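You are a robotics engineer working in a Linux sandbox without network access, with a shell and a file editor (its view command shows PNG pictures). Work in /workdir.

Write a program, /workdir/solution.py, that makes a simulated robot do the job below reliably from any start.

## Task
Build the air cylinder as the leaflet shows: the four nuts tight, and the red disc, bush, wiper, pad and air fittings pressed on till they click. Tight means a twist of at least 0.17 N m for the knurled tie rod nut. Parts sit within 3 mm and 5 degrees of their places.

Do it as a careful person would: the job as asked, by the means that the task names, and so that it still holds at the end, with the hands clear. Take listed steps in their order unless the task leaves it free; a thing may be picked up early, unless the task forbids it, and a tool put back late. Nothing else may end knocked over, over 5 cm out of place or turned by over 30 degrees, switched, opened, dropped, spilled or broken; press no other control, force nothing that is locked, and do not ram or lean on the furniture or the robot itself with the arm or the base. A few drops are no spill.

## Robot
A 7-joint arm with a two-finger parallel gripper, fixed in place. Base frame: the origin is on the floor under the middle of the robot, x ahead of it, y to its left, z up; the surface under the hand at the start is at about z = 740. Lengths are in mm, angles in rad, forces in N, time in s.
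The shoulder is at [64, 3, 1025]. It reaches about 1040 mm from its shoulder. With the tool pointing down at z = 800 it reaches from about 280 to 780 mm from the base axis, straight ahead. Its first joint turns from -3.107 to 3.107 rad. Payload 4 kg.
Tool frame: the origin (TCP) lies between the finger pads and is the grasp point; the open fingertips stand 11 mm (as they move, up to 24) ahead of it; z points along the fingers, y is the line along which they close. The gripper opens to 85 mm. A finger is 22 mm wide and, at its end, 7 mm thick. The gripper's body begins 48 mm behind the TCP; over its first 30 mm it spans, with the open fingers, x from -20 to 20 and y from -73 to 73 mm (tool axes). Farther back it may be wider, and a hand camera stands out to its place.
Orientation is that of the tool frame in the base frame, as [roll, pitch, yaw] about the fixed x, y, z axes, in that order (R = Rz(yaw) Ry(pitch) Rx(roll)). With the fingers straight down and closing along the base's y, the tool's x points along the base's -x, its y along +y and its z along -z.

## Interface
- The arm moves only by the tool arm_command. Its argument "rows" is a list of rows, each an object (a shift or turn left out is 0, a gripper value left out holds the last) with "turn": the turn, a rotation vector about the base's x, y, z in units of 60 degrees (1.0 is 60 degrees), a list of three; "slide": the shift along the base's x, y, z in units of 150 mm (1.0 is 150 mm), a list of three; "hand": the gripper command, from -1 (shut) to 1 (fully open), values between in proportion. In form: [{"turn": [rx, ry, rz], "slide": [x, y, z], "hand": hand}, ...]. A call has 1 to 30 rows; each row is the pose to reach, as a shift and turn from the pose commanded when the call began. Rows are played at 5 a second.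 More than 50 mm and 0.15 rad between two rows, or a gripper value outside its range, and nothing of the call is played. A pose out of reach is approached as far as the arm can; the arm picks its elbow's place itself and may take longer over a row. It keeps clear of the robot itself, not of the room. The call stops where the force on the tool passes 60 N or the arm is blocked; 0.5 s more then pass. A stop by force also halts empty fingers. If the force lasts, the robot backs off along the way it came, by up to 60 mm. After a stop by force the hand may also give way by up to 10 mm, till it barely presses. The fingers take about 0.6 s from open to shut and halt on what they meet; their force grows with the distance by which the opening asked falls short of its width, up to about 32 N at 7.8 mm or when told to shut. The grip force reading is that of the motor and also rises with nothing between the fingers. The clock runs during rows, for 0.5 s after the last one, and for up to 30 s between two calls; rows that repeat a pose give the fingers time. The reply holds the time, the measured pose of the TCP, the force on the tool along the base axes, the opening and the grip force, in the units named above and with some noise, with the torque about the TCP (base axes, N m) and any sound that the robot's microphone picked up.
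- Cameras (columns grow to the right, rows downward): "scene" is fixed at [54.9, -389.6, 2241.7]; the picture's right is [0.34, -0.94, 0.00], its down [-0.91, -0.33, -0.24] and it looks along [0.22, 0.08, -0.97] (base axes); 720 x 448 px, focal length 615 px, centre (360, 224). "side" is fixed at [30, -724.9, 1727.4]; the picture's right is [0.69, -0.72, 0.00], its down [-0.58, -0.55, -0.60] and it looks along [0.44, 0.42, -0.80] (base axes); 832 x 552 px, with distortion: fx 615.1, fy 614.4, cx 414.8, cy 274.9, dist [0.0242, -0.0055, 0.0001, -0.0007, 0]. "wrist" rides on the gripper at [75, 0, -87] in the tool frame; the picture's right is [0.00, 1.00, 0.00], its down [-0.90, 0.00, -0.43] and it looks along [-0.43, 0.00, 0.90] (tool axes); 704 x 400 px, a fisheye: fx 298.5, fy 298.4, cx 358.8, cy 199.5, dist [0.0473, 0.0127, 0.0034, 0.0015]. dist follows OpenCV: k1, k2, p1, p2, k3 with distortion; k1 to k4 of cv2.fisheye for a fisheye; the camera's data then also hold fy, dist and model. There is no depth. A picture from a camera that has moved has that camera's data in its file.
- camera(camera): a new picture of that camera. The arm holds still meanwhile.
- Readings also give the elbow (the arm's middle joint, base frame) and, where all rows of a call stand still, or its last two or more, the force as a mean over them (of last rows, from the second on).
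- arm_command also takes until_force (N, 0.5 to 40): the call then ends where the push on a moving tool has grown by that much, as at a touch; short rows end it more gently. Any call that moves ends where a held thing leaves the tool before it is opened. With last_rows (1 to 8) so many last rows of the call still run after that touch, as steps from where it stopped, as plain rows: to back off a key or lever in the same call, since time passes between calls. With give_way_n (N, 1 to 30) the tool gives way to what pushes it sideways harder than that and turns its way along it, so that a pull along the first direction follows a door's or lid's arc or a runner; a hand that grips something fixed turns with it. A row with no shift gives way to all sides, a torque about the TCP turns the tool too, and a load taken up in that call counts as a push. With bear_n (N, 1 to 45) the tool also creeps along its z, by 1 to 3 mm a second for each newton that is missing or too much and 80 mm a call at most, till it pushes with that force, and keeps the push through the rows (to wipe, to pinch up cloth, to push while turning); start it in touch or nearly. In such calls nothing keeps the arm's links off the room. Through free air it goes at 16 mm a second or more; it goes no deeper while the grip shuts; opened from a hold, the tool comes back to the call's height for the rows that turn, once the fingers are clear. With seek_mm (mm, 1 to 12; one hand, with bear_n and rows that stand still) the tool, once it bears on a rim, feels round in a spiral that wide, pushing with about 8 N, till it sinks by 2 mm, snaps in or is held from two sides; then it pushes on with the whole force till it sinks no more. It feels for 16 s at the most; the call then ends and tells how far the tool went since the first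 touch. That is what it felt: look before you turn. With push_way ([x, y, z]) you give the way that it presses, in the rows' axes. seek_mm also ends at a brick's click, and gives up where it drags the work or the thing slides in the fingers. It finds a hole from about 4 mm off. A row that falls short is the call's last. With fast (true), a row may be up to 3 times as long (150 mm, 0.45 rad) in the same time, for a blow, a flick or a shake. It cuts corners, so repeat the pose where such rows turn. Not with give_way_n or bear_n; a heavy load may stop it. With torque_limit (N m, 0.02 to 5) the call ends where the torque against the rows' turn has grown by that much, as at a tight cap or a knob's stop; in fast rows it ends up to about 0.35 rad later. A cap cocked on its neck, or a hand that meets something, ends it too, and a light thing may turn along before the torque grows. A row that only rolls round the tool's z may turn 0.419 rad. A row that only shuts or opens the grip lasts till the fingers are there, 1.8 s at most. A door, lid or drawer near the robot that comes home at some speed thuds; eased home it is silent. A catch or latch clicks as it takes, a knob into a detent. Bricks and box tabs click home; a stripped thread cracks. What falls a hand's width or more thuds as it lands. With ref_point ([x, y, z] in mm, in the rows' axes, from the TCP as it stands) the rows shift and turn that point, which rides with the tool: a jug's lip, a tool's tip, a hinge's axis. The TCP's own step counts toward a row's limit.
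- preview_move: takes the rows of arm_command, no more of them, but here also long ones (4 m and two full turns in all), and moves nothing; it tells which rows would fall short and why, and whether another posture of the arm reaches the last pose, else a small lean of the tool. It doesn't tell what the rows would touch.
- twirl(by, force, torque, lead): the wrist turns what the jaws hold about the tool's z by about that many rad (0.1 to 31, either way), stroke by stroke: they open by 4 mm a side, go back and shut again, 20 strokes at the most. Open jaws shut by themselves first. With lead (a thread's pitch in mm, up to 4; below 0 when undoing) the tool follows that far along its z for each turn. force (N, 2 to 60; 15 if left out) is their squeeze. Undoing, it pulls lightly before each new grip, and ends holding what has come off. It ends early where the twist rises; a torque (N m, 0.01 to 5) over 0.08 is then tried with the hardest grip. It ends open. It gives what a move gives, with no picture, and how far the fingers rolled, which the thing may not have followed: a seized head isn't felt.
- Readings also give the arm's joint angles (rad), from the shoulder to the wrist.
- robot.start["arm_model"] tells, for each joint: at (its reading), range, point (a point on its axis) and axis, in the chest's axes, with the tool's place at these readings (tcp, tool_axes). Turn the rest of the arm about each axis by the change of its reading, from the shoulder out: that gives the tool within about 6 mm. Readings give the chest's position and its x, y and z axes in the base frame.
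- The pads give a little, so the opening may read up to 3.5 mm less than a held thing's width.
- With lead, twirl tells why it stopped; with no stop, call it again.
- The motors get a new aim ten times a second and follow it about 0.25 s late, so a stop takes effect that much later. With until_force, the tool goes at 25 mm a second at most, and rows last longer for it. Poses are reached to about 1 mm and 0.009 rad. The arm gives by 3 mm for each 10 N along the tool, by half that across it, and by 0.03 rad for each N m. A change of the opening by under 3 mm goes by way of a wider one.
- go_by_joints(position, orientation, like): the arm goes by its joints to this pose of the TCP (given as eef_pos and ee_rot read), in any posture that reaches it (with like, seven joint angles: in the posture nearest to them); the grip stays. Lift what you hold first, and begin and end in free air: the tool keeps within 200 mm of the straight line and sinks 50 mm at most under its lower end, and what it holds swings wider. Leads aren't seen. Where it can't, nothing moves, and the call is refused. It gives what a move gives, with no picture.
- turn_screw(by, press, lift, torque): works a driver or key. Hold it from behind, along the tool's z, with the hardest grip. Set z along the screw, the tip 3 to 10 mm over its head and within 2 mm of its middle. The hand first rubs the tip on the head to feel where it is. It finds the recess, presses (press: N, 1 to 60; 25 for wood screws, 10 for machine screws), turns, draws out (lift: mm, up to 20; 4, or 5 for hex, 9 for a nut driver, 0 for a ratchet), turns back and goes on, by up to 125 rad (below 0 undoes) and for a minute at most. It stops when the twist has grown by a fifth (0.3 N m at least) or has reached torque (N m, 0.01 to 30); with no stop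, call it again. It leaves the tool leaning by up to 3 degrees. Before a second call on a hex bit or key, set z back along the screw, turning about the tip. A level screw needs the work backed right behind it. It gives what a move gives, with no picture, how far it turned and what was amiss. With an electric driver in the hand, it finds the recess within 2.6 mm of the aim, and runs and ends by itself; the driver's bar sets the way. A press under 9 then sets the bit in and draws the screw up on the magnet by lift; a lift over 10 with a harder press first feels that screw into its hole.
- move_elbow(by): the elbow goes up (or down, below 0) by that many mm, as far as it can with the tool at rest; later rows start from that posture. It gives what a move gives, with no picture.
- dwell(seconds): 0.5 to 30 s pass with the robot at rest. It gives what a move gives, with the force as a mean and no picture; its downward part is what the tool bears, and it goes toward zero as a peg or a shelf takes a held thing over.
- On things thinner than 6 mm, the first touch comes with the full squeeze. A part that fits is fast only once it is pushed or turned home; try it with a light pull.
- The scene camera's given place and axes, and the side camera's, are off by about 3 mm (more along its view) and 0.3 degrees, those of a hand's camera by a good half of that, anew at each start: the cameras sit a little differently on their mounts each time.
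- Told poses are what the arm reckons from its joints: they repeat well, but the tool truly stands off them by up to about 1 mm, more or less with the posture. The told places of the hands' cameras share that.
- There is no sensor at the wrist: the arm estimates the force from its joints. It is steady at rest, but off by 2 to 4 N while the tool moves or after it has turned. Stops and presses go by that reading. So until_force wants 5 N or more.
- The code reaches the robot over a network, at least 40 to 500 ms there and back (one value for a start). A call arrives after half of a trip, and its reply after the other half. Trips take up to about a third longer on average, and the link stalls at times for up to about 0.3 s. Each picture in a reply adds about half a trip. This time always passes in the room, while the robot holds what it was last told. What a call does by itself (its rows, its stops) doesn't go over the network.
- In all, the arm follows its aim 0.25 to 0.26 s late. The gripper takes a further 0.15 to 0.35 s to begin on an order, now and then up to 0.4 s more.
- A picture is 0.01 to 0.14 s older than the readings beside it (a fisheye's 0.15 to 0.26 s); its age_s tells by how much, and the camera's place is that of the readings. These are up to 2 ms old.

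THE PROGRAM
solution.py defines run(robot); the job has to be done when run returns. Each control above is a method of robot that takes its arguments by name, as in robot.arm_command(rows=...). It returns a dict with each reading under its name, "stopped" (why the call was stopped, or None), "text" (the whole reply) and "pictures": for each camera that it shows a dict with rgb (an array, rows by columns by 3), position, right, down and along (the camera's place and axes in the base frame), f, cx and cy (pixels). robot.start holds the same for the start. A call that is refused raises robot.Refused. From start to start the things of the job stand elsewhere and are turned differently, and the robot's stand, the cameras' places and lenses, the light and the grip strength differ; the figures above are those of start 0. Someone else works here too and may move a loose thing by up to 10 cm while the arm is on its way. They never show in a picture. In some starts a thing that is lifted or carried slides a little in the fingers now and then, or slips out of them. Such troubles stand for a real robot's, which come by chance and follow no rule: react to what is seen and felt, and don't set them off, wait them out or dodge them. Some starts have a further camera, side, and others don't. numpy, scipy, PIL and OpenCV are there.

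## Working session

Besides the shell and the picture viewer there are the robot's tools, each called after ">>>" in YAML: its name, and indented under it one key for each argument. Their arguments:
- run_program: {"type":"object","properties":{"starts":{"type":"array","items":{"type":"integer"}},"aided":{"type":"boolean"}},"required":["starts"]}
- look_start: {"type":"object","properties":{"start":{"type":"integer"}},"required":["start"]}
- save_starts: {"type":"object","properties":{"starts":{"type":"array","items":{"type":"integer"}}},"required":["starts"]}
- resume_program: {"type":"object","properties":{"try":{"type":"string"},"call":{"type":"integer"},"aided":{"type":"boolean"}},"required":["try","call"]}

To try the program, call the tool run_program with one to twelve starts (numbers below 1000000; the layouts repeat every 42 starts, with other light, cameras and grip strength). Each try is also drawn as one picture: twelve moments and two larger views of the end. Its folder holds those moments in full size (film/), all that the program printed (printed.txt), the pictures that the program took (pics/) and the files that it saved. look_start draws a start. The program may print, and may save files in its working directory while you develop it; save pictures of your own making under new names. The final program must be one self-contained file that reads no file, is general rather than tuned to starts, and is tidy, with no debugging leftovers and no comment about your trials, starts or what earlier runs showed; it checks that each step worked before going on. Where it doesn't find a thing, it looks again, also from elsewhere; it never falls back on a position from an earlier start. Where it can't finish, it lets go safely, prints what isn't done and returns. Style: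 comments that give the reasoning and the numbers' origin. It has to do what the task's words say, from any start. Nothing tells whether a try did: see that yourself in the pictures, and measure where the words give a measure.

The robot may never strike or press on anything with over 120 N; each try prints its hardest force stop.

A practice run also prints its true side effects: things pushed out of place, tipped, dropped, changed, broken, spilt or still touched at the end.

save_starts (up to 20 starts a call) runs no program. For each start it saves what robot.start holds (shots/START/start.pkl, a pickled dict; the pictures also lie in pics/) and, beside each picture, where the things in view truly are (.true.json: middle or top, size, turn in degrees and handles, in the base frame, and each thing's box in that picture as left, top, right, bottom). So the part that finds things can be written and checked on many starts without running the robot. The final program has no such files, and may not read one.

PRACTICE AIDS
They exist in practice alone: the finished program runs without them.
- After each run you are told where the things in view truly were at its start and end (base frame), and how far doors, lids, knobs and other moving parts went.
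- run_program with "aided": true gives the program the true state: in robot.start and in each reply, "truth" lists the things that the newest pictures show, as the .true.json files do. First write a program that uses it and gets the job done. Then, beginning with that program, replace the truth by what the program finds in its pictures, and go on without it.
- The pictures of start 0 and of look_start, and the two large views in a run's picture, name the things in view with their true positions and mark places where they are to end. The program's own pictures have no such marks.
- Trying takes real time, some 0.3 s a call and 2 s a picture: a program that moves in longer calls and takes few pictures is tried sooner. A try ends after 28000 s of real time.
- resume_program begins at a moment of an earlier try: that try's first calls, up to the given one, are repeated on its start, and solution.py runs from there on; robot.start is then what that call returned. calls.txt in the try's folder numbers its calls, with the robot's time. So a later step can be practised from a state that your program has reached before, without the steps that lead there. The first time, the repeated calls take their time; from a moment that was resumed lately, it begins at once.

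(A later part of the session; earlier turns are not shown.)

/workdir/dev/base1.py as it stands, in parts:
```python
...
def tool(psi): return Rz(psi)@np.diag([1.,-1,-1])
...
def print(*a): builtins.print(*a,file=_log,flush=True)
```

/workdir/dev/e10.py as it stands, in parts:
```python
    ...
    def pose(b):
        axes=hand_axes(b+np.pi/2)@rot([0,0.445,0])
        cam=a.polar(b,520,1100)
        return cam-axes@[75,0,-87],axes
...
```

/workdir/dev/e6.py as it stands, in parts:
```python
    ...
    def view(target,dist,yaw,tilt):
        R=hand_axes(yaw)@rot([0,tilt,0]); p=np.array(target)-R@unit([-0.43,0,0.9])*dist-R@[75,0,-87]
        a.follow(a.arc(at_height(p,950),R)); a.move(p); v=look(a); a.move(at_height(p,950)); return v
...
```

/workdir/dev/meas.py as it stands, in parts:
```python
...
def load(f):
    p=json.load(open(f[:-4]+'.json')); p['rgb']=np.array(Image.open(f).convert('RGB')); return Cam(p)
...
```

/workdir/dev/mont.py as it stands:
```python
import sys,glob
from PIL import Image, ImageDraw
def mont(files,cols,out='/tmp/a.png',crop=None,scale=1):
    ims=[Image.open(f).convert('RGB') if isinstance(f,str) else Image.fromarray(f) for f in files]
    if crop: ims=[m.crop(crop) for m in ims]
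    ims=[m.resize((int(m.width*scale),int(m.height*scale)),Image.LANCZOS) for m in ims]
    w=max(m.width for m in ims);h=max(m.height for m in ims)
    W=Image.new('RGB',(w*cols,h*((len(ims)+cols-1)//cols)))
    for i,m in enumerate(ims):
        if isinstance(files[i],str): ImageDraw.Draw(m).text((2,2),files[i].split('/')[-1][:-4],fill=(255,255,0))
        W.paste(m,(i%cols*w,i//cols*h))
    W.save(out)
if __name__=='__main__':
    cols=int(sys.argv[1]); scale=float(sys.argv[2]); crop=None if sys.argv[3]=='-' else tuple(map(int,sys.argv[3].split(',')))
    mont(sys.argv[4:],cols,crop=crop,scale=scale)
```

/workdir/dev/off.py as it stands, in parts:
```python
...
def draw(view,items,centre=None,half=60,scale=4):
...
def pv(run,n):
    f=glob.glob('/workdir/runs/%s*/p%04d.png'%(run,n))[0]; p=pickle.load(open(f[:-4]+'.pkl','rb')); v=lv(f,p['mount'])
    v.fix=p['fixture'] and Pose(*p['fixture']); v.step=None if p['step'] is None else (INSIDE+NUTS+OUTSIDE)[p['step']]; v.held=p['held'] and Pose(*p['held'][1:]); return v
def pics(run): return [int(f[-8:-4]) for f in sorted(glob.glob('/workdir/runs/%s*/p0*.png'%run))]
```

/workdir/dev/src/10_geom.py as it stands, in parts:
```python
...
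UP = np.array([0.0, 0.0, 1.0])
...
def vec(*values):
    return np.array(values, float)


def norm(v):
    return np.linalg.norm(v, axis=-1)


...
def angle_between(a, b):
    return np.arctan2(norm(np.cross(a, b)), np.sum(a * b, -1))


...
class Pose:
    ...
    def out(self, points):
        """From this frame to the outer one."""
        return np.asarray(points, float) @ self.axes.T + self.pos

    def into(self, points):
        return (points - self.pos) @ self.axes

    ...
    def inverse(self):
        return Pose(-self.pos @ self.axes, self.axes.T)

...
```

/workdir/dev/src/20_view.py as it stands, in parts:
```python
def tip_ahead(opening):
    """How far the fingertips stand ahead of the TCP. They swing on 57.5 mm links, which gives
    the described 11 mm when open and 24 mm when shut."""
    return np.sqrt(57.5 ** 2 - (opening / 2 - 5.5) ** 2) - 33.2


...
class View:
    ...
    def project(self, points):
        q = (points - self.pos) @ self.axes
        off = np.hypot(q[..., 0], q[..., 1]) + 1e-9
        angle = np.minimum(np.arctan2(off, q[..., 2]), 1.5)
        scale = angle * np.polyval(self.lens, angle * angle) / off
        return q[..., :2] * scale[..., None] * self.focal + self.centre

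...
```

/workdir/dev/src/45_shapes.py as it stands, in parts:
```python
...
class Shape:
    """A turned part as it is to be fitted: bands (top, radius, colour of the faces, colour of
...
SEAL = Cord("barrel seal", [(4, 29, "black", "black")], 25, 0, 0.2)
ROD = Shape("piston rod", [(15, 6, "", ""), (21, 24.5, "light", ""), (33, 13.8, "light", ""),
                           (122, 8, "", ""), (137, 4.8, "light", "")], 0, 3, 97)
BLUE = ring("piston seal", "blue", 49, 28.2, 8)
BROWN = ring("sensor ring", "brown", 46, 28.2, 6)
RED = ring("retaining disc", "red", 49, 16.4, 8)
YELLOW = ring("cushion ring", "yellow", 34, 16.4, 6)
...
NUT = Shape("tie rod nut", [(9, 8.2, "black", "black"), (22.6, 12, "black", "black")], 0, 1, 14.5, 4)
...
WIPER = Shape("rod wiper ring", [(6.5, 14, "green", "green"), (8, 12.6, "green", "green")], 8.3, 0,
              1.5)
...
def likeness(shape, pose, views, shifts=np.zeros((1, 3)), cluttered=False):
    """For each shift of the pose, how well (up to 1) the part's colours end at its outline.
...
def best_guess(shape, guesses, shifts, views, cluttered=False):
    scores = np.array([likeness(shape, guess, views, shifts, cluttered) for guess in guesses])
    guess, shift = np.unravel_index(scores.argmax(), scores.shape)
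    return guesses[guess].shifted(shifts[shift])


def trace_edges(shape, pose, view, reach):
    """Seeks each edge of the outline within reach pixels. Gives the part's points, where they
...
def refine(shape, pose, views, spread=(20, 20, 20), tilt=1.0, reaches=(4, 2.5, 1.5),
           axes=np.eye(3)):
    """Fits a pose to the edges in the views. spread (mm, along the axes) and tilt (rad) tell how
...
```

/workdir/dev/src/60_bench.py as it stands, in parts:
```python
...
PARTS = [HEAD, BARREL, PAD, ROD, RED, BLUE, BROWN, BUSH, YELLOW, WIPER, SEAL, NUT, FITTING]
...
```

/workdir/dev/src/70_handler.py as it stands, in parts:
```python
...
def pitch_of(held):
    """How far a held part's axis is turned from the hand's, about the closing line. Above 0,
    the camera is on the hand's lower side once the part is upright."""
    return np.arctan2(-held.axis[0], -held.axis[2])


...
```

```bash
cd /workdir/dev; cat > h1.py <<'EOF'
from off import *
for run in ['021_start4','024_start11','024_start14','024_start23']:
    print(run)
    for n in pics(run):
        p=pickle.load(open('/workdir/runs/%s/p%04d.pkl'%(run,n),'rb'))
        if not p.get('held'): continue
        name=p['held'][0]; tool=Pose(*p['pose'][:2]); held=Pose(*p['held'][1:]); sh=[s for s in PARTS if s.name==name][0]
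        ts=[t for t in p['truth'] or [] if name in t['name']]
        if not ts: print(n,name,'none'); continue
        t=min(ts,key=lambda t:norm(t['centre']-tool.pos))
        print(n,name,'d',tool.into(np.array(t['centre']))-held.out(UP*sh.height/2),'tilt',t['tilt'],'exp %.0f'%np.degrees(angle_between((tool*held).axis,UP)))
print(t)
EOF
python h1.py; ./lk 024_start23 | head -30
```

```text
021_start4
53 barrel seal d [ 0.06  0.31 -0.5 ] tilt 0 exp 0
70 piston rod d [ 1.62 -0.6   2.4 ] tilt 96 exp 99
86 piston rod d [ 8.12 -0.46 10.09] tilt 88 exp 99
98 piston rod d [10.12  0.11  2.56] tilt 8 exp 0
115 piston seal d [-0.82 -0.53 -0.23] tilt 1 exp 0
147 sensor ring d [ 1.32 -0.41 -2.86] tilt 7 exp 0
150 sensor ring d [ 0.62  0.34 -0.73] tilt 1 exp 0
164 sensor ring d [-0.17 -0.36  0.25] tilt 0 exp 0
179 retaining disc d [-0.65  0.06 -0.56] tilt 1 exp 0
024_start11
53 barrel seal d [ 1.6   0.37 -2.37] tilt 3 exp 0
73 piston rod d [0.04 0.16 0.06] tilt 99 exp 99
87 piston rod d [0.31 0.33 1.65] tilt 1 exp 0
106 piston seal d [-0.76 -0.38 -1.08] tilt 0 exp 0
121 sensor ring d [-1.32 -0.17 -1.18] tilt 0 exp 0
140 retaining disc d [ 1.78  0.31 -1.57] tilt 1 exp 0
165 cushion ring d [ 0.43 -0.99 -1.17] tilt 0 exp 0
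168 cushion ring d [ 3.23 -1.33 -5.33] tilt 6 exp 0
180 cushion ring d [-0.49 -0.53 -0.98] tilt 0 exp 0
199 cylinder barrel d [ 0.03 -0.91 -1.07] tilt 1 exp 0
214 cylinder head d [13.86 -0.15 -0.79] tilt 0 exp 0
232 tie rod nut d [-0.56 -0.75 -1.38] tilt 0 exp 0
275 tie rod nut d [ 0.28 -0.37 -1.58] tilt 0 exp 0
319 tie rod nut d [ 2.18 -0.43 -0.94] tilt 0 exp 0
331 tie rod nut d [ 0.7  -0.55 -0.98] tilt 0 exp 0
376 tie rod nut d [ 1.05  0.18 -1.86] tilt 0 exp 0
444 rod bush d [ 0.45 -0.34  3.11] tilt 0 exp 0
484 rod wiper ring d [ 0.78 -0.11 -0.97] tilt 0 exp 0
505 pressure pad d [ 0.22  0.56 -1.19] tilt 0 exp 0
520 air fitting d [-0.34 -0.37 -0.81] tilt 1 exp 0
523 air fitting d [ 5.38 -1.35 -3.59] tilt 13 exp 0
537 air fitting d [-0.29 -0.69 -1.08] tilt 0 exp 0
555 air fitting d [-145.52    0.13   12.42] tilt 0 exp 0
024_start14
53 barrel seal d [-0.1  -0.07  0.23] tilt 3 exp 0
65 barrel seal d [ 0.45 -0.27 -1.1 ] tilt 1 exp 0
84 piston rod d [-0.1   0.54 21.19] tilt 0 exp 0
100 piston seal d [-0.23  0.51 -0.58] tilt 0 exp 0
112 piston seal d [ 0.03 -0.08  0.2 ] tilt 0 exp 0
151 sensor ring d [0.58 0.76 0.48] tilt 0 exp 0
024_start23
52 barrel seal d [ 0.64  0.07 -1.39] tilt 3 exp 0
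67 barrel seal d [-0.34  0.02  0.29] tilt 1 exp 0
84 barrel seal d [-0.04 -0.33  0.97] tilt 2 exp 0
103 piston rod d [-1.07 -0.37 -0.13] tilt 0 exp 0
120 piston seal d [ 0.31  0.61 -0.09] tilt 1 exp 0
137 sensor ring d [-0.36 -0.01 -0.21] tilt 0 exp 0
173 retaining disc d [1.29 0.08 0.2 ] tilt 2 exp 0
196 cushion ring d [0.76 0.13 0.18] tilt 0 exp 0
213 cylinder barrel d [-0.63  0.32  0.28] tilt 0 exp 0
231 cylinder head d [-15.11  -0.05   0.22] tilt 0 exp 0
246 tie rod nut d [-0.08  0.94 -0.52] tilt 0 exp 0
291 tie rod nut d [ 0.39 -0.1   0.07] tilt 0 exp 0
294 tie rod nut d [-1.14  0.14  2.01] tilt 22 exp 0
306 tie rod nut d [-0.21  0.68 -0.33] tilt 0 exp 0
309 tie rod nut d [ 2.25 -0.31 -1.91] tilt 8 exp 0
321 tie rod nut d [ 0.26  0.19 -0.72] tilt 0 exp 0
324 tie rod nut d [ 2.52  0.15 -2.76] tilt 7 exp 0
336 tie rod nut d [-0.41  0.39 -0.82] tilt 0 exp 0
339 tie rod nut d [-0.49 -0.03  2.35] tilt 21 exp 0
351 tie rod nut d [-0.12  0.76 -0.42] tilt 0 exp 0
394 tie rod nut d [ 0.24  0.66 -0.42] tilt 0 exp 0
440 tie rod nut d [-0.01 -0.08 -0.72] tilt 0 exp 0
{'name': 'knurled tie rod nut', 'centre': [480.0, -69.0, 892.0], 'size': [24.0, 24.0, 23.0], 'yaw': 45.0, 'tilt': 0, 'foot_top_z': [880.0, 903.0]}
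JOB 0 fit the barrel seal after call 43 real 112
 hold barrel seal [-0.04 -0. 19.69] | [-0.45 0.26 19.68] -0.003 s=0.72 | [ 0.32 -0.06 17.92] -0.005 s=0.86
 foot 35.0 [-0.17 -0.69]
 #59 3 bear_=7 seek_=3 [509.6, -99.5, 792.1] y1.53 l-0.01 0.01 o 58.0 30.5 el -20 t 141.3 ['went: [0.3, 0.2, -0.9]']
 foot 34.5 [-0.77 -0.06]
 #61 3 bear_=7 seek_=3 [510.1, -100.5, 792.2] y1.50 l-0.01 0.01 o 58.0 31.2 el -21 t 159.9 ['went: [0.5, -1.3, -0.4]']
 foot 34.6 [0.43 0.4 ]
SETBACK fit the barrel seal the barrel seal does not go in
 hold barrel seal [ 0.32 -0.06 17.92] | [ 0.79 0.09 17.35] -0.012 s=0.86 | [ 0.43 0.1 17.89] -0.027 s=0.86
 foot 40.0 [-0.02 0.85]
 #76 3 bear_=7 seek_=3 [510.4, -98.9, 792.1] y1.52 l-0.01 0.01 o 58.0 30.7 el -28 t 200.3 ['went: [0.9, 1.2, -1.0]']
 foot 34.8 [-1.3 0.04]
 #78 3 bear_=7 seek_=3 [509.3, -99.3, 791.9] y1.52 l0.00 0.01 o 58.0 30.3 el -31 t 219.1 ['went: [-0.6, -0.3, -0.2]']
 foot 34.8 [-0.94 -0.78]
SETBACK fit the barrel seal the barrel seal does not go in
 hold barrel seal [ 0.79 0.09 17.35] | [ 0.44 -0.13 18.29] -0.002 s=0.84 | [ 0.51 -0.13 18.29] 0.008 s=0.85
 foot 34.8 [0.23 0.42]
 #90 3 bear_=7 seek_=3 [509.9, -98.7, 792.1] y1.53 l-0.01 0.01 o 58.0 30.7 el -37 t 255.4 ['went: [-0.1, 1.3, -0.8]']
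 foot 34.0 [-0.86 -0.49]
 seen barrel seal 1 [-0.13 -0.37 0.23] tilt 1.7 s 0.49
JOB 1 fit the piston rod after call 94 real 323
 hold piston rod [ 0.15 0. 121.33] | [ 0.07 -0.13 121.46] 0.001 s=0.67 | [ 0.01 -0.12 122.93] 0.025 s=0.67
 foot 27.0 [-0.61 -0.72]
 seen piston rod 1 [ 0.95 0.13 -1.1 ] tilt 0.6 s 0.71
JOB 2 fit the piston seal after call 111 real 354
 hold piston seal [ 0.18 -0. 23.59] | [ 0.15 0.31 23.61] -0.003 s=0.85 | [ 0.87 0.3 22.78] 0.031 s=0.82
 foot 95.6 [0.41 0.02]
 seen piston seal 1 [-0.53 -0.29 -0.87] tilt 6.8 s 0.84
JOB 3 fit the sensor ring after call 128 real 383
 hold sensor ring [-0.14 -0. 22.11] | [-0.37 0.01 21.97] -0.004 s=0.69 | [-0.67 0.07 22.38] -0.020 s=0.70
```

```bash
cd /workdir/dev; for r in 021_start4 022_start4 023_start4 024_start11 024_start14 024_start23; do echo == $r; grep -c HELD ../runs/$r/log.txt; grep -B3 -A1 "  #.*left the tool" ../runs/$r/log.txt | sed -e 's/ F \[[^]]*\]//' -e 's/  */ /g' | cut -c1-180; done; ./lk 024_start14 | tail -32
```

```text
== 021_start4
9
 #129 2 [321.3, 768.7, 765.0] y0.78 l0.00 -0.37 o 45.6 33.8 q3 0.07 t 207.8 
HELD sensor ring [-8.2 0. 23.8] pitch -0.370
 #130 3 [313.6, 761.5, 793.1] y0.78 l0.00 -0.37 o 45.6 33.7 q3 0.07 t 209.0 
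 #131 11 [86.1, 577.2, 792.8] y0.78 l0.00 -0.37 o 32.0 0.1 q3 0.251 t 211.9 stopped in row 11: the held thing left the tool; the commanded pose is now the measured one 
SETBACK fit the sensor ring the arm did not get through (stopped in row 11: the held thing left the tool; the commanded pose is now the measured one)
== 022_start4
0
== 023_start4
0
== 024_start11
22
 #466 2 [522.3, -199.3, 764.0] y2.36 l-0.00 -0.00 o 27.6 20.5 el -100 t 1391.2 
HELD rod wiper ring [ 0.05 -0. 25.08] pitch -0.000
 #467 4 [522.3, -199.8, 793.8] y2.36 l-0.00 0.00 o 14.4 0.0 el -101 t 1392.7 
 #468 15 [522.0, -199.7, 793.7] y2.36 l-0.00 0.00 o 14.4 0.1 el -101 t 1393.8 stopped in row 1: the held thing left the tool; the commanded pose is now the measured one 
SETBACK fit the rod wiper ring the arm did not get through (stopped in row 1: the held thing left the tool; the commanded pose is now the measured one)
== 024_start14
7
 #160 2 [84.8, 580.0, 762.6] y0.78 l-0.00 0.00 o 44.6 35.5 el 28 t 270.2 
HELD sensor ring [ 0.36 -0. 22.7 ] pitch 0.002
 #161 3 [84.9, 580.1, 792.7] y0.78 l-0.00 0.00 o 44.6 35.9 el 29 t 271.5 
 #162 16 [397.9, 461.1, 924.3] y0.78 l-0.00 -0.00 o 32.3 0.1 el 23 t 274.7 stopped in row 12: the held thing left the tool; the commanded pose is now the measured one 
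SETBACK fit the sensor ring the arm did not get through (stopped in row 12: the held thing left the tool; the commanded pose is now the measured one)
== 024_start23
16
JOB 0 fit the barrel seal after call 44 real 96
 hold barrel seal [-7.56 -0. 20. ] | [-8.04 0.22 19.89] -0.163 s=0.90 | [-7.98 0.07 19.38] -0.190 s=1.00
 hold barrel seal [-0.53 0. 19.99] | [-0.4 0.3 19.55] -0.005 s=0.86 | [-0.22 0.25 19.26] -0.002 s=0.86
 foot 39.1 [ 0.22 -0.04]
 #69 3 bear_=7 seek_=3 [466.8, 395.7, 792.1] y0.79 l0.00 -0.01 o 57.1 35.6 el 40 t 125.5 SANK ['went: [-0.7, -1.1, -6.6]']
 foot 32.6 [ 0.29 -0.89]
 seen barrel seal 1 [-0.49 -0.18 5.23] tilt 0.7 s 0.73
 seen barrel seal 2 [-0.23 -0.28 0.97] tilt 0.7 s 0.79
JOB 1 fit the piston rod after call 75 real 168
 hold piston rod [ -0.19 0. 120.61] | [ -0.03 0.02 120.6 ] -0.002 s=0.24 | [ -0.36 -0.14 140.85] -0.013 s=0.59
 foot 27.4 [0.71 0.03]
 seen piston rod 1 [-1.34 0.53 2.13] tilt 0.7 s 0.75
JOB 2 fit the piston seal after call 91 real 197
 hold piston seal [ 5.21 -0. 23.68] | [ 5.18 -0.13 23.72] 0.156 s=0.73 | [ 4.87 -0.13 21.78] 0.157 s=0.64
 hold piston seal [-0.47 -0. 21.8 ] | [-0.26 0.15 21.93] -0.003 s=0.78 | [ 0.01 0.2 21.78] 0.003 s=0.75
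 foot 95.8 [0.12 0. ]
 seen piston seal 1 [-0.05 1.14 7.4 ] tilt 17.9 s 0.88
 seen piston seal 2 [-0.02 1.24 7. ] tilt 17.9 s 0.87
 seen piston seal 1 [ 0.42 -1.14 5.83] tilt 19.1 s 0.81
 seen piston seal 2 [ 0.49 -0.05 9.67] tilt 22.0 s 0.83
 seen piston seal 1 [-0.21 0.89 -0.46] tilt 6.5 s 0.88
JOB 3 fit the sensor ring after call 142 real 291
 hold sensor ring [-8.6 -0. 23.15] | [-8.6 0.51 22.96] -0.264 s=0.84 | [-8.6 0.48 22.88] -0.272 s=0.84
SETBACK fit the sensor ring the arm did not get through (the held thing left the tool)
```

```bash
cd /workdir/dev; cat > h2.py <<'EOF'
from off import *
def fits(shape,held,view):
    tool=view.tool; pose=tool*held
    pads = tool.out(UP * (tip_ahead(shape.width) - 3))
    drops=-np.outer(np.arange(2,shape.height-shape.tips),UP)
    turned = [pose.turned(tool.axes[:, 1] * pitch, pads) for pitch in np.arange(-6, 7) * min(0.08, 2.5 / shape.height)]
    shifts=vec(*[x*tool.axes[:,0]-z*UP for x in range(-8,9) for z in np.arange(-6,shape.height-shape.tips,2)])
    out=[]
    for g,s,spread,tilt in (([pose],np.zeros((1,3)),(1,.3,.3),.004),([pose],drops,(.3,.3,2),.004),(turned,shifts,(4,.3,4),.1)):
        f=refine(shape,best_guess(shape,g,s,[view],True),[view],spread,tilt,(2.5,1.5),tool.axes)
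        out.append((likeness(shape,f,[view],cluttered=True)[0],f))
    return out
for run in sys.argv[1:]:
    print(run); last=None
    for n in pics(run):
        p=pickle.load(open(glob.glob('/workdir/runs/%s*/p%04d.pkl'%(run,n))[0],'rb'))
        if not p.get('held'): last=None; continue
        if last: continue
        last=1
        v=pv(run,n); name=p['held'][0]; sh=[s for s in PARTS if s.name==name][0]; tool=v.tool
        ts=[t for t in p['truth'] or [] if name in t['name']]
        t=ts and min(ts,key=lambda t:norm(t['centre']-tool.pos)); m=v.held.out(UP*sh.height/2)
        F=fits(sh,v.held,v)
        print(n,name[-9:],'T',t and (tool.into(np.array(t['centre']))-m)[::2].round(1),*['| %.2f %s %.2f'%(s,(tool.into(f.out(UP*sh.height/2))-m)[::2].round(1),pitch_of(tool.inverse()*f)-pitch_of(v.held)) for s,f in F])
EOF
python h2.py 021_start4 024_start11 024_start14 024_start23 024_start22 | sed 's/  */ /g'
```

```text
021_start4
53 rrel seal T [ 0.1 -0.5] | 0.91 [-0.9 -0.1] -0.00 | 0.90 [-0.6 -0.5] 0.00 | 0.91 [-1.2 0.3] -0.01
70 iston rod T [1.6 2.4] | 0.53 [0.4 0. ] 0.00 | 0.68 [1.3 7.3] 0.00 | 0.65 [1.1 7.7] -0.11
86 iston rod T [ 8.1 10.1] | 0.35 [-0. 0.] 0.00 | 0.45 [1.1 1.5] 0.00 | 0.60 [0.3 9.7] 0.06
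98 iston rod T [10.1 2.6] | 0.32 [0.5 0.1] 0.00 | 0.15 [-1.8 -0.3] 0.00 | 0.54 [11.9 2.7] 0.11
115 ston seal T [-0.8 -0.2] | 0.81 [-0.5 0. ] 0.00 | 0.78 [-0.1 0.3] 0.00 | 0.79 [-0.2 -0.3] 0.01
147 nsor ring T [ 1.3 -2.9] | 0.39 [0.2 0. ] -0.00 | 0.39 [0. 0.7] -0.00 | 0.64 [-0.2 -1.5] 0.09
164 nsor ring T [-0.2 0.3] | 0.67 [ 0.2 -0.3] -0.00 | 0.68 [ 0.2 -0.5] -0.00 | 0.68 [-0.5 -0.4] -0.05
179 ning disc T [-0.6 -0.6] | 0.48 [0.3 0.1] 0.00 | 0.61 [-0.3 1.2] 0.00 | 0.79 [-1.9 2.8] 0.00
024_start11
53 rrel seal T [ 1.6 -2.4] | 0.68 [0.3 0. ] -0.00 | 0.63 [0.1 0.4] -0.00 | 0.86 [ 0.8 -1.3] -0.01
73 iston rod T [0. 0.1] | 0.32 [0. 0.1] 0.00 | 0.33 [-0.4 1.1] 0.00 | 0.51 [-4.3 9.4] 0.01
87 iston rod T [0.3 1.7] | 0.52 [1.2 0.1] -0.00 | 0.52 [-2.7 0.3] -0.00 | 0.77 [-2. 2.5] 0.03
106 ston seal T [-0.8 -1.1] | 0.81 [-0.2 0.3] 0.00 | 0.80 [-0.4 0.8] 0.00 | 0.80 [-0.5 0.9] 0.00
121 nsor ring T [-1.3 -1.2] | 0.70 [-0.1 -0.1] -0.00 | 0.70 [-0. -0.1] -0.00 | 0.70 [ 0. -0.3] -0.00
140 ning disc T [ 1.8 -1.6] | 0.61 [ 0.3 -0.2] -0.00 | 0.77 [-0. 2.5] 0.00 | 0.77 [0.1 2.3] 0.01
165 hion ring T [ 0.4 -1.2] | 0.60 [ 0.1 -0.1] -0.00 | 0.60 [ 0. -0.1] -0.00 | 0.77 [-1.9 1.7] -0.06
180 hion ring T [-0.5 -1. ] | 0.61 [ 0.3 -0. ] -0.00 | 0.61 [0.1 0.2] -0.00 | 0.77 [-2.1 2.6] -0.06
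199 er barrel T [ 0. -1.1] | 0.61 [0.3 0.1] -0.00 | 0.61 [-0.3 1.8] 0.00 | 0.59 [-0.7 1.6] -0.00
214 nder head T [13.9 -0.8] | 0.86 [-0.3 0.3] -0.00 | 0.86 [-0.3 0.4] -0.00 | 0.86 [-0.3 0.4] -0.00
232 e rod nut T [-0.6 -1.4] | 0.92 [-0.2 -0. ] -0.00 | 0.91 [-0.1 -0.2] -0.00 | 0.93 [-1.3 1.4] 0.06
275 e rod nut T [ 0.3 -1.6] | 0.89 [0. 0.] 0.00 | 0.89 [-0.1 0.2] 0.00 | 0.92 [-1.5 2.2] 0.05
319 e rod nut T [ 2.2 -0.9] | 0.88 [0.5 0.1] -0.00 | 0.92 [-0.4 1.3] -0.00 | 0.96 [ 2.5 -7.2] -0.47
331 e rod nut T [ 0.7 -1. ] | 0.78 [0.2 0. ] 0.00 | 0.79 [-0.1 0.5] 0.00 | 0.81 [-0.2 0.6] 0.01
376 e rod nut T [ 1.1 -1.9] | 0.83 [0. 0.] 0.00 | 0.83 [-0.1 0.1] 0.00 | 0.78 [-1.5 2.1] 0.04
444 rod bush T [0.5 3.1] | 0.39 [1.1 0.1] 0.00 | 0.70 [-0.1 4.1] -0.00 | 0.78 [-0.8 5.1] -0.01
484 iper ring T [ 0.8 -1. ] | 0.41 [-0.1 0. ] 0.00 | 0.50 [0.1 1.2] -0.00 | 0.62 [-2.1 3.4] -0.09
505 ssure pad T [ 0.2 -1.2] | 0.83 [-0.3 0.2] 0.00 | 0.83 [-0.4 0.4] 0.00 | 0.83 [-1.1 1.4] -0.01
520 r fitting T [-0.3 -0.8] | 0.78 [-0.5 -0. ] -0.00 | 0.78 [-0.9 0.6] -0.00 | 0.99 [-5.8 1.9] -0.23
537 r fitting T [-0.3 -1.1] | 0.84 [0.1 0. ] -0.00 | 0.85 [-0.1 0.3] 0.00 | 0.86 [-2. 3.1] 0.01
555 r fitting T [-145.5 12.4] | 0.83 [-0.2 0.1] -0.00 | 0.17 [0.7 2. ] 0.00 | 0.86 [-2. 3.1] 0.00
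024_start14
53 rrel seal T [-0.1 0.2] | 0.90 [-0.5 -0.1] -0.00 | 0.90 [-0.4 -0.2] -0.00 | 1.00 [-0.4 -0.6] -0.03
65 rrel seal T [ 0.5 -1.1] | 0.86 [ 0.1 -0.4] -0.00 | 0.86 [ 0.2 -0.6] -0.00 | 0.86 [ 0.3 -0.7] -0.00
84 iston rod T [-0.1 21.2] | 0.24 [ 0.1 -0. ] 0.00 | 0.59 [-0.1 22.8] 0.00 | 0.60 [ 0.2 22.7] 0.01
100 ston seal T [-0.2 -0.6] | 0.73 [-0. 0.] -0.00 | 0.70 [0. 0.2] -0.00 | 0.66 [-1.2 0.8] 0.05
112 ston seal T [0. 0.2] | 0.78 [0.2 0.1] 0.00 | 0.78 [0. 0.5] -0.00 | 0.78 [0.1 0.2] 0.00
151 nsor ring T [0.6 0.5] | 0.84 [ 0. -0.2] -0.00 | 0.82 [-0.1 -0. ] -0.00 | 0.89 [-0.8 1.7] -0.17
024_start23
52 rrel seal T [ 0.6 -1.4] | 0.72 [-0.4 -0. ] -0.00 | 0.76 [-0.2 -0.4] -0.00 | 0.87 [ 0.4 -1.7] -0.00
103 iston rod T [-1.1 -0.1] | 0.66 [-0.1 0.1] 0.00 | 0.64 [-0.3 1. ] -0.00 | 0.67 [-1.9 1.6] 0.03
120 ston seal T [ 0.3 -0.1] | 0.85 [-0.1 0. ] 0.00 | 0.81 [0. 0.7] -0.00 | 0.83 [ 0.2 -0.2] 0.03
137 nsor ring T [-0.4 -0.2] | 0.69 [-0.2 -0.1] -0.00 | 0.71 [ 0.1 -0.4] -0.00 | 0.72 [-0.3 0.2] -0.02
173 ning disc T [1.3 0.2] | 0.54 [ 0.2 -0.3] -0.00 | 0.76 [-0.2 2.8] 0.00 | 0.75 [-0.2 2.6] 0.01
196 hion ring T [0.8 0.2] | 0.65 [ 0. -0.2] -0.00 | 0.65 [ 0.1 -0.2] -0.00 | 0.65 [-0.6 0.8] -0.05
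213 er barrel T [-0.6 0.3] | 0.61 [-0.5 0.3] 0.00 | 0.61 [-0.5 1.1] 0.01 | 0.60 [0.4 0.4] 0.02
231 nder head T [-15.1 0.2] | 0.84 [ 0.1 -0.2] -0.00 | 0.84 [ 0.1 -0.2] -0.00 | 0.84 [ 0.1 -0.3] -0.00
246 e rod nut T [-0.1 -0.5] | 0.87 [-0.1 0. ] 0.00 | 0.87 [-0.1 0.1] 0.00 | 0.94 [-2.9 4.1] 0.05
291 e rod nut T [0.4 0.1] | 0.79 [0.6 0.1] 0.00 | 0.85 [-0. 1.] 0.00 | 0.89 [ 1.3 -2.9] -0.37
306 e rod nut T [-0.2 -0.3] | 0.74 [-0.2 0. ] 0.00 | 0.74 [-0.2 -0.1] 0.00 | 0.93 [-1.8 1.7] -0.15
321 e rod nut T [ 0.3 -0.7] | 0.78 [-0.2 0. ] 0.00 | 0.76 [-0.1 -0.1] 0.00 | 0.90 [-2.6 2.7] -0.12
336 e rod nut T [-0.4 -0.8] | 0.79 [-0.3 0. ] 0.00 | 0.77 [-0.1 -0.2] 0.00 | 0.87 [ 0.3 -2.6] -0.35
351 e rod nut T [-0.1 -0.4] | 0.76 [0.1 0. ] -0.00 | 0.80 [-0.1 0.4] -0.00 | 0.93 [-2.1 3.2] 0.03
394 e rod nut T [ 0.2 -0.4] | 0.78 [-0.2 0. ] 0.00 | 0.77 [-0.1 -0.1] -0.00 | 0.85 [-2.8 3.5] 0.05
440 e rod nut T [-0. -0.7] | 0.84 [0.1 0. ] 0.00 | 0.87 [-0.1 0.4] 0.00 | 0.97 [-2.1 3.2] 0.05
024_start22
52 rrel seal T [-0.5 -0.8] | 0.82 [-0.2 -0.6] -0.00 | 0.82 [ 0. -0.9] -0.00 | 0.83 [ 0.1 -1. ] -0.00
69 iston rod T [ 1.1 -0.4] | 0.69 [ 0.1 -0.1] 0.00 | 0.68 [0. 2.3] 0.00 | 0.71 [0.3 1.5] 0.02
84 ston seal T [-0.8 -0.2] | 0.85 [-0.1 -0. ] 0.00 | 0.85 [-0.2 0.1] 0.00 | 0.85 [-0.2 0.1] -0.00
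102 nsor ring T [-0.7 -0.1] | 0.58 [-0.6 0. ] 0.00 | 0.42 [-0. 2.] 0.00 | 0.69 [-1. 0.5] 0.09
133 ning disc T [ 0. -0.4] | 0.55 [-0.6 -0.2] -0.00 | 0.62 [-0.1 1.8] 0.00 | 0.74 [-1.4 2.4] 0.02
157 hion ring T [-0.2 -0.2] | 0.62 [-0.1 -0.1] -0.00 | 0.61 [ 0. -0.2] -0.00 | 0.68 [-2. 1.9] -0.33
172 hion ring T [-0.3 -1.1] | 0.60 [-0.2 -0. ] -0.00 | 0.58 [-0.1 -0.1] -0.00 | 0.69 [-1.3 0.9] -0.02
187 hion ring T [ 0.8 -0.6] | 0.66 [ 0. -0.] -0.00 | 0.67 [-0. 0.1] -0.00 | 0.69 [-1.6 2.3] -0.08
208 er barrel T [ 1. -0.3] | 0.54 [0.1 0.5] 0.00 | 0.53 [-0.1 1.3] 0.00 | 0.59 [ 0.7 -0.2] -0.02
226 nder head T [-3.5 -0.5] | 0.88 [-0.1 -0.2] -0.00 | 0.88 [-0.1 -0.3] -0.00 | 0.88 [-0.1 -0.2] -0.00
242 e rod nut T [-0.5 -0.2] | 0.91 [-0.3 0. ] 0.00 | 0.90 [-0.1 -0.2] -0.00 | 0.95 [-1.9 1.5] -0.15
285 e rod nut T [ 1. -1.4] | 0.93 [0.2 0. ] 0.00 | 0.93 [-0. 0.3] 0.00 | 0.94 [ 1.3 -3.3] -0.33
332 e rod nut T [ 0.5 -0.6] | 0.81 [0.3 0. ] 0.00 | 0.82 [-0. 0.5] 0.00 | 0.85 [-1.7 2.7] 0.05
375 e rod nut T [-0.1 -0.6] | 0.92 [0. 0.] 0.00 | 0.93 [-0.1 0.2] 0.00 | 0.96 [-2. 2.9] 0.05
446 rod bush T [ 0.6 -0.7] | 0.73 [-0.5 -0.1] -0.00 | 0.71 [-0.2 -0.4] -0.00 | 0.80 [-1.3 1.1] -0.03
466 iper ring T [ 1.1 -1. ] | 0.77 [-0.4 -0. ] 0.00 | 0.75 [-0.1 -0.2] -0.00 | 0.87 [-1.7 2.5] -0.09
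489 ssure pad T [-0.9 -0.3] | 0.85 [-0.6 0.1] 0.00 | 0.15 [-0. 1.9] -0.00 | 0.84 [-4.8 5.2] -0.09
506 r fitting T [ 0.7 -0.4] | 0.90 [-0.2 0. ] -0.00 | 0.92 [-0.1 0.2] -0.00 | 0.93 [-1.6 2.4] 0.01
524 r fitting T [-145.3 13. ] | 0.79 [-0.2 0.1] -0.00 | 0.17 [0.7 1.5] 0.00 | 0.86 [-1.7 2.6] 0.02
```

```bash
cd /workdir/dev; cat > h3.py <<'EOF'
from off import *
ims=[]
for run,n,sh in [('024_start23',173,RED),('024_start11',165,YELLOW),('024_start11',484,WIPER),('024_start23',351,NUT),('024_start11',87,ROD),('024_start23',52,SEAL)]:
    v=pv(run,n); ims.append(draw(v,[(sh,v.tool*v.held)],half=70 if sh is not ROD else 140,scale=3 if sh is not ROD else 1.5))
Image.fromarray(np.vstack([np.hstack(ims[:3]),np.hstack(ims[3:])])).save('/tmp/a.png')
EOF
python h3.py
```

```text
(no output)
```

View /tmp/a.png

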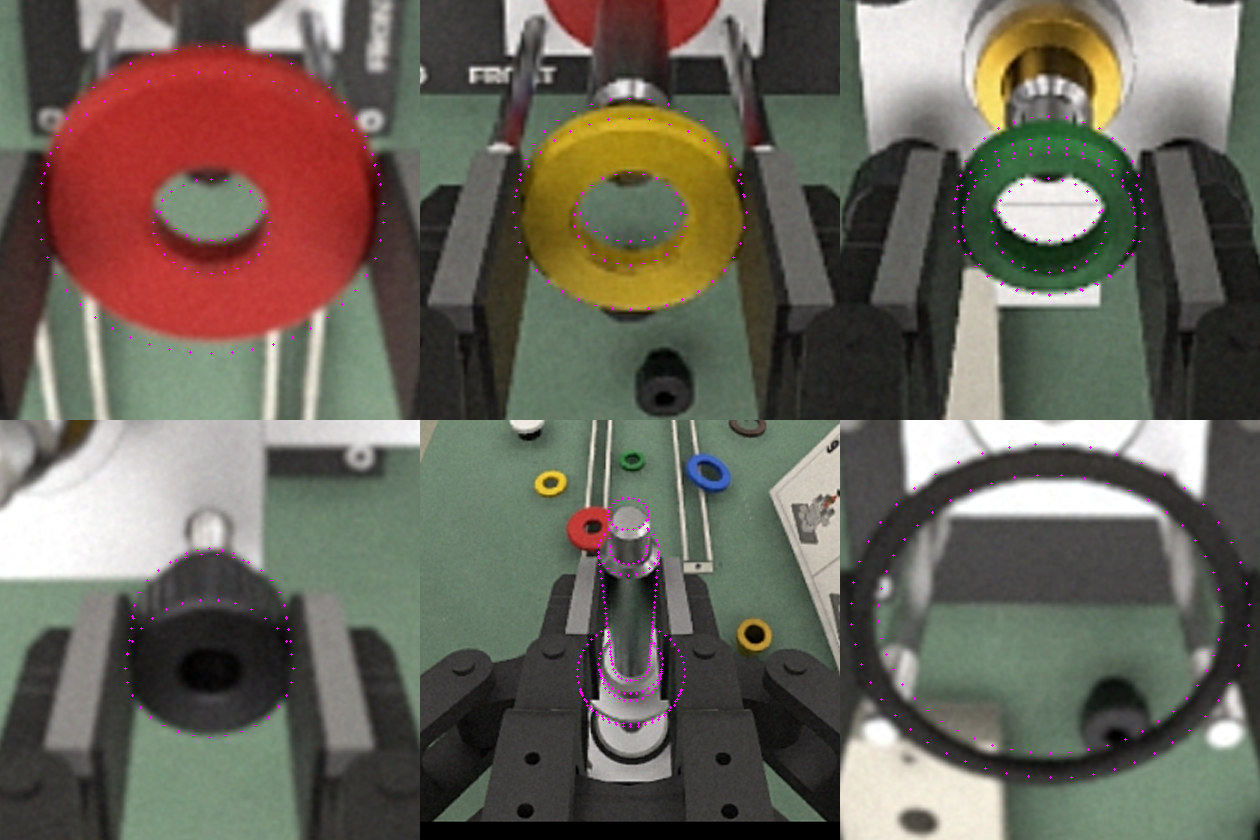

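```bash
cd /workdir/dev; cat > h4.py <<'EOF'
from off import *
import itertools
D={RED:[('021_start4',179),('024_start11',140),('024_start23',173),('024_start22',133)],
YELLOW:[('024_start11',165),('024_start11',180),('024_start23',196),('024_start22',157),('024_start22',187)],
WIPER:[('024_start11',484),('024_start22',466)],
BROWN:[('021_start4',164),('024_start11',121),('024_start14',151),('024_start23',137),('024_start22',102)],
BLUE:[('021_start4',115),('024_start11',106),('024_start14',112),('024_start23',120),('024_start22',84)]}
for sh,L in D.items():
    V=[pv(*a) for a in L]; c=sh.bands[0][3]; R=[]
    for dr,ch,cz,db in itertools.product((0,.4),(0.01,1,2,3),(1,2),(0,.3,.6,1)):
        s=Shape('',[(sh.height-cz,sh.radius-dr,c,c),(sh.height,sh.radius-dr-ch,c,c)],sh.bore+db,0,1)
        # tightness: edge residual after an x-only fit
        res=[];sc=[]
        for v in V:
            p=refine(s,v.tool*v.held,[v],(1,.3,.3),.004,(2.5,),v.tool.axes)
            pts,uv,nm,w=trace_edges(s,p,v,4); m=np.sum((v.project(p.out(pts))-uv)*nm,1); res.append(np.sum((w>.3)*np.minimum(abs(m),3))/np.sum(w>.3)); sc.append(likeness(s,p,[v],cluttered=True)[0])
        R.append((np.mean(res),np.mean(sc),dr,ch,cz,db))
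    print(sh.name,np.array(R[0])); print(np.array(sorted(R)[:4]))
EOF
time python h4.py
```

```text
retaining disc [1.57 0.56 0.   0.01 1.   0.  ]
[[0.67 0.93 0.   2.   2.   0.6 ]
 [0.67 0.9  0.4  2.   2.   0.6 ]
 [0.67 0.91 0.4  1.   1.   0.6 ]
 [0.7  0.9  0.4  3.   1.   0.6 ]]
cushion ring [1.17 0.65 0.   0.01 1.   0.  ]
[[0.42 0.97 0.   1.   1.   0.6 ]
 [0.43 0.96 0.   3.   1.   0.6 ]
 [0.52 0.9  0.4  0.01 1.   0.6 ]
 [0.55 0.95 0.   1.   1.   1.  ]]
rod wiper ring [1.35 0.36 0.   0.01 1.   0.  ]
[[0.41 0.86 0.4  1.   1.   0.6 ]
 [0.43 0.87 0.4  3.   1.   0.6 ]
 [0.46 0.89 0.4  1.   2.   0.6 ]
 [0.5  0.78 0.4  1.   1.   0.3 ]]
sensor ring [1.17 0.71 0.   0.01 1.   0.  ]
[[0.72 0.84 0.   1.   1.   0.6 ]
 [0.74 0.84 0.   3.   1.   0.6 ]
 [0.79 0.82 0.   1.   1.   0.3 ]
 [0.83 0.83 0.   1.   1.   1.  ]]
piston seal [1.17 0.8  0.   0.01 1.   0.  ]
[[0.51 0.94 0.   1.   1.   0.6 ]
 [0.58 0.94 0.   3.   1.   0.6 ]
 [0.59 0.92 0.   1.   2.   0.6 ]
 [0.59 0.88 0.4  1.   1.   0.6 ]]
real	0m32.050s
user	0m32.112s
sys	0m0.120s
```

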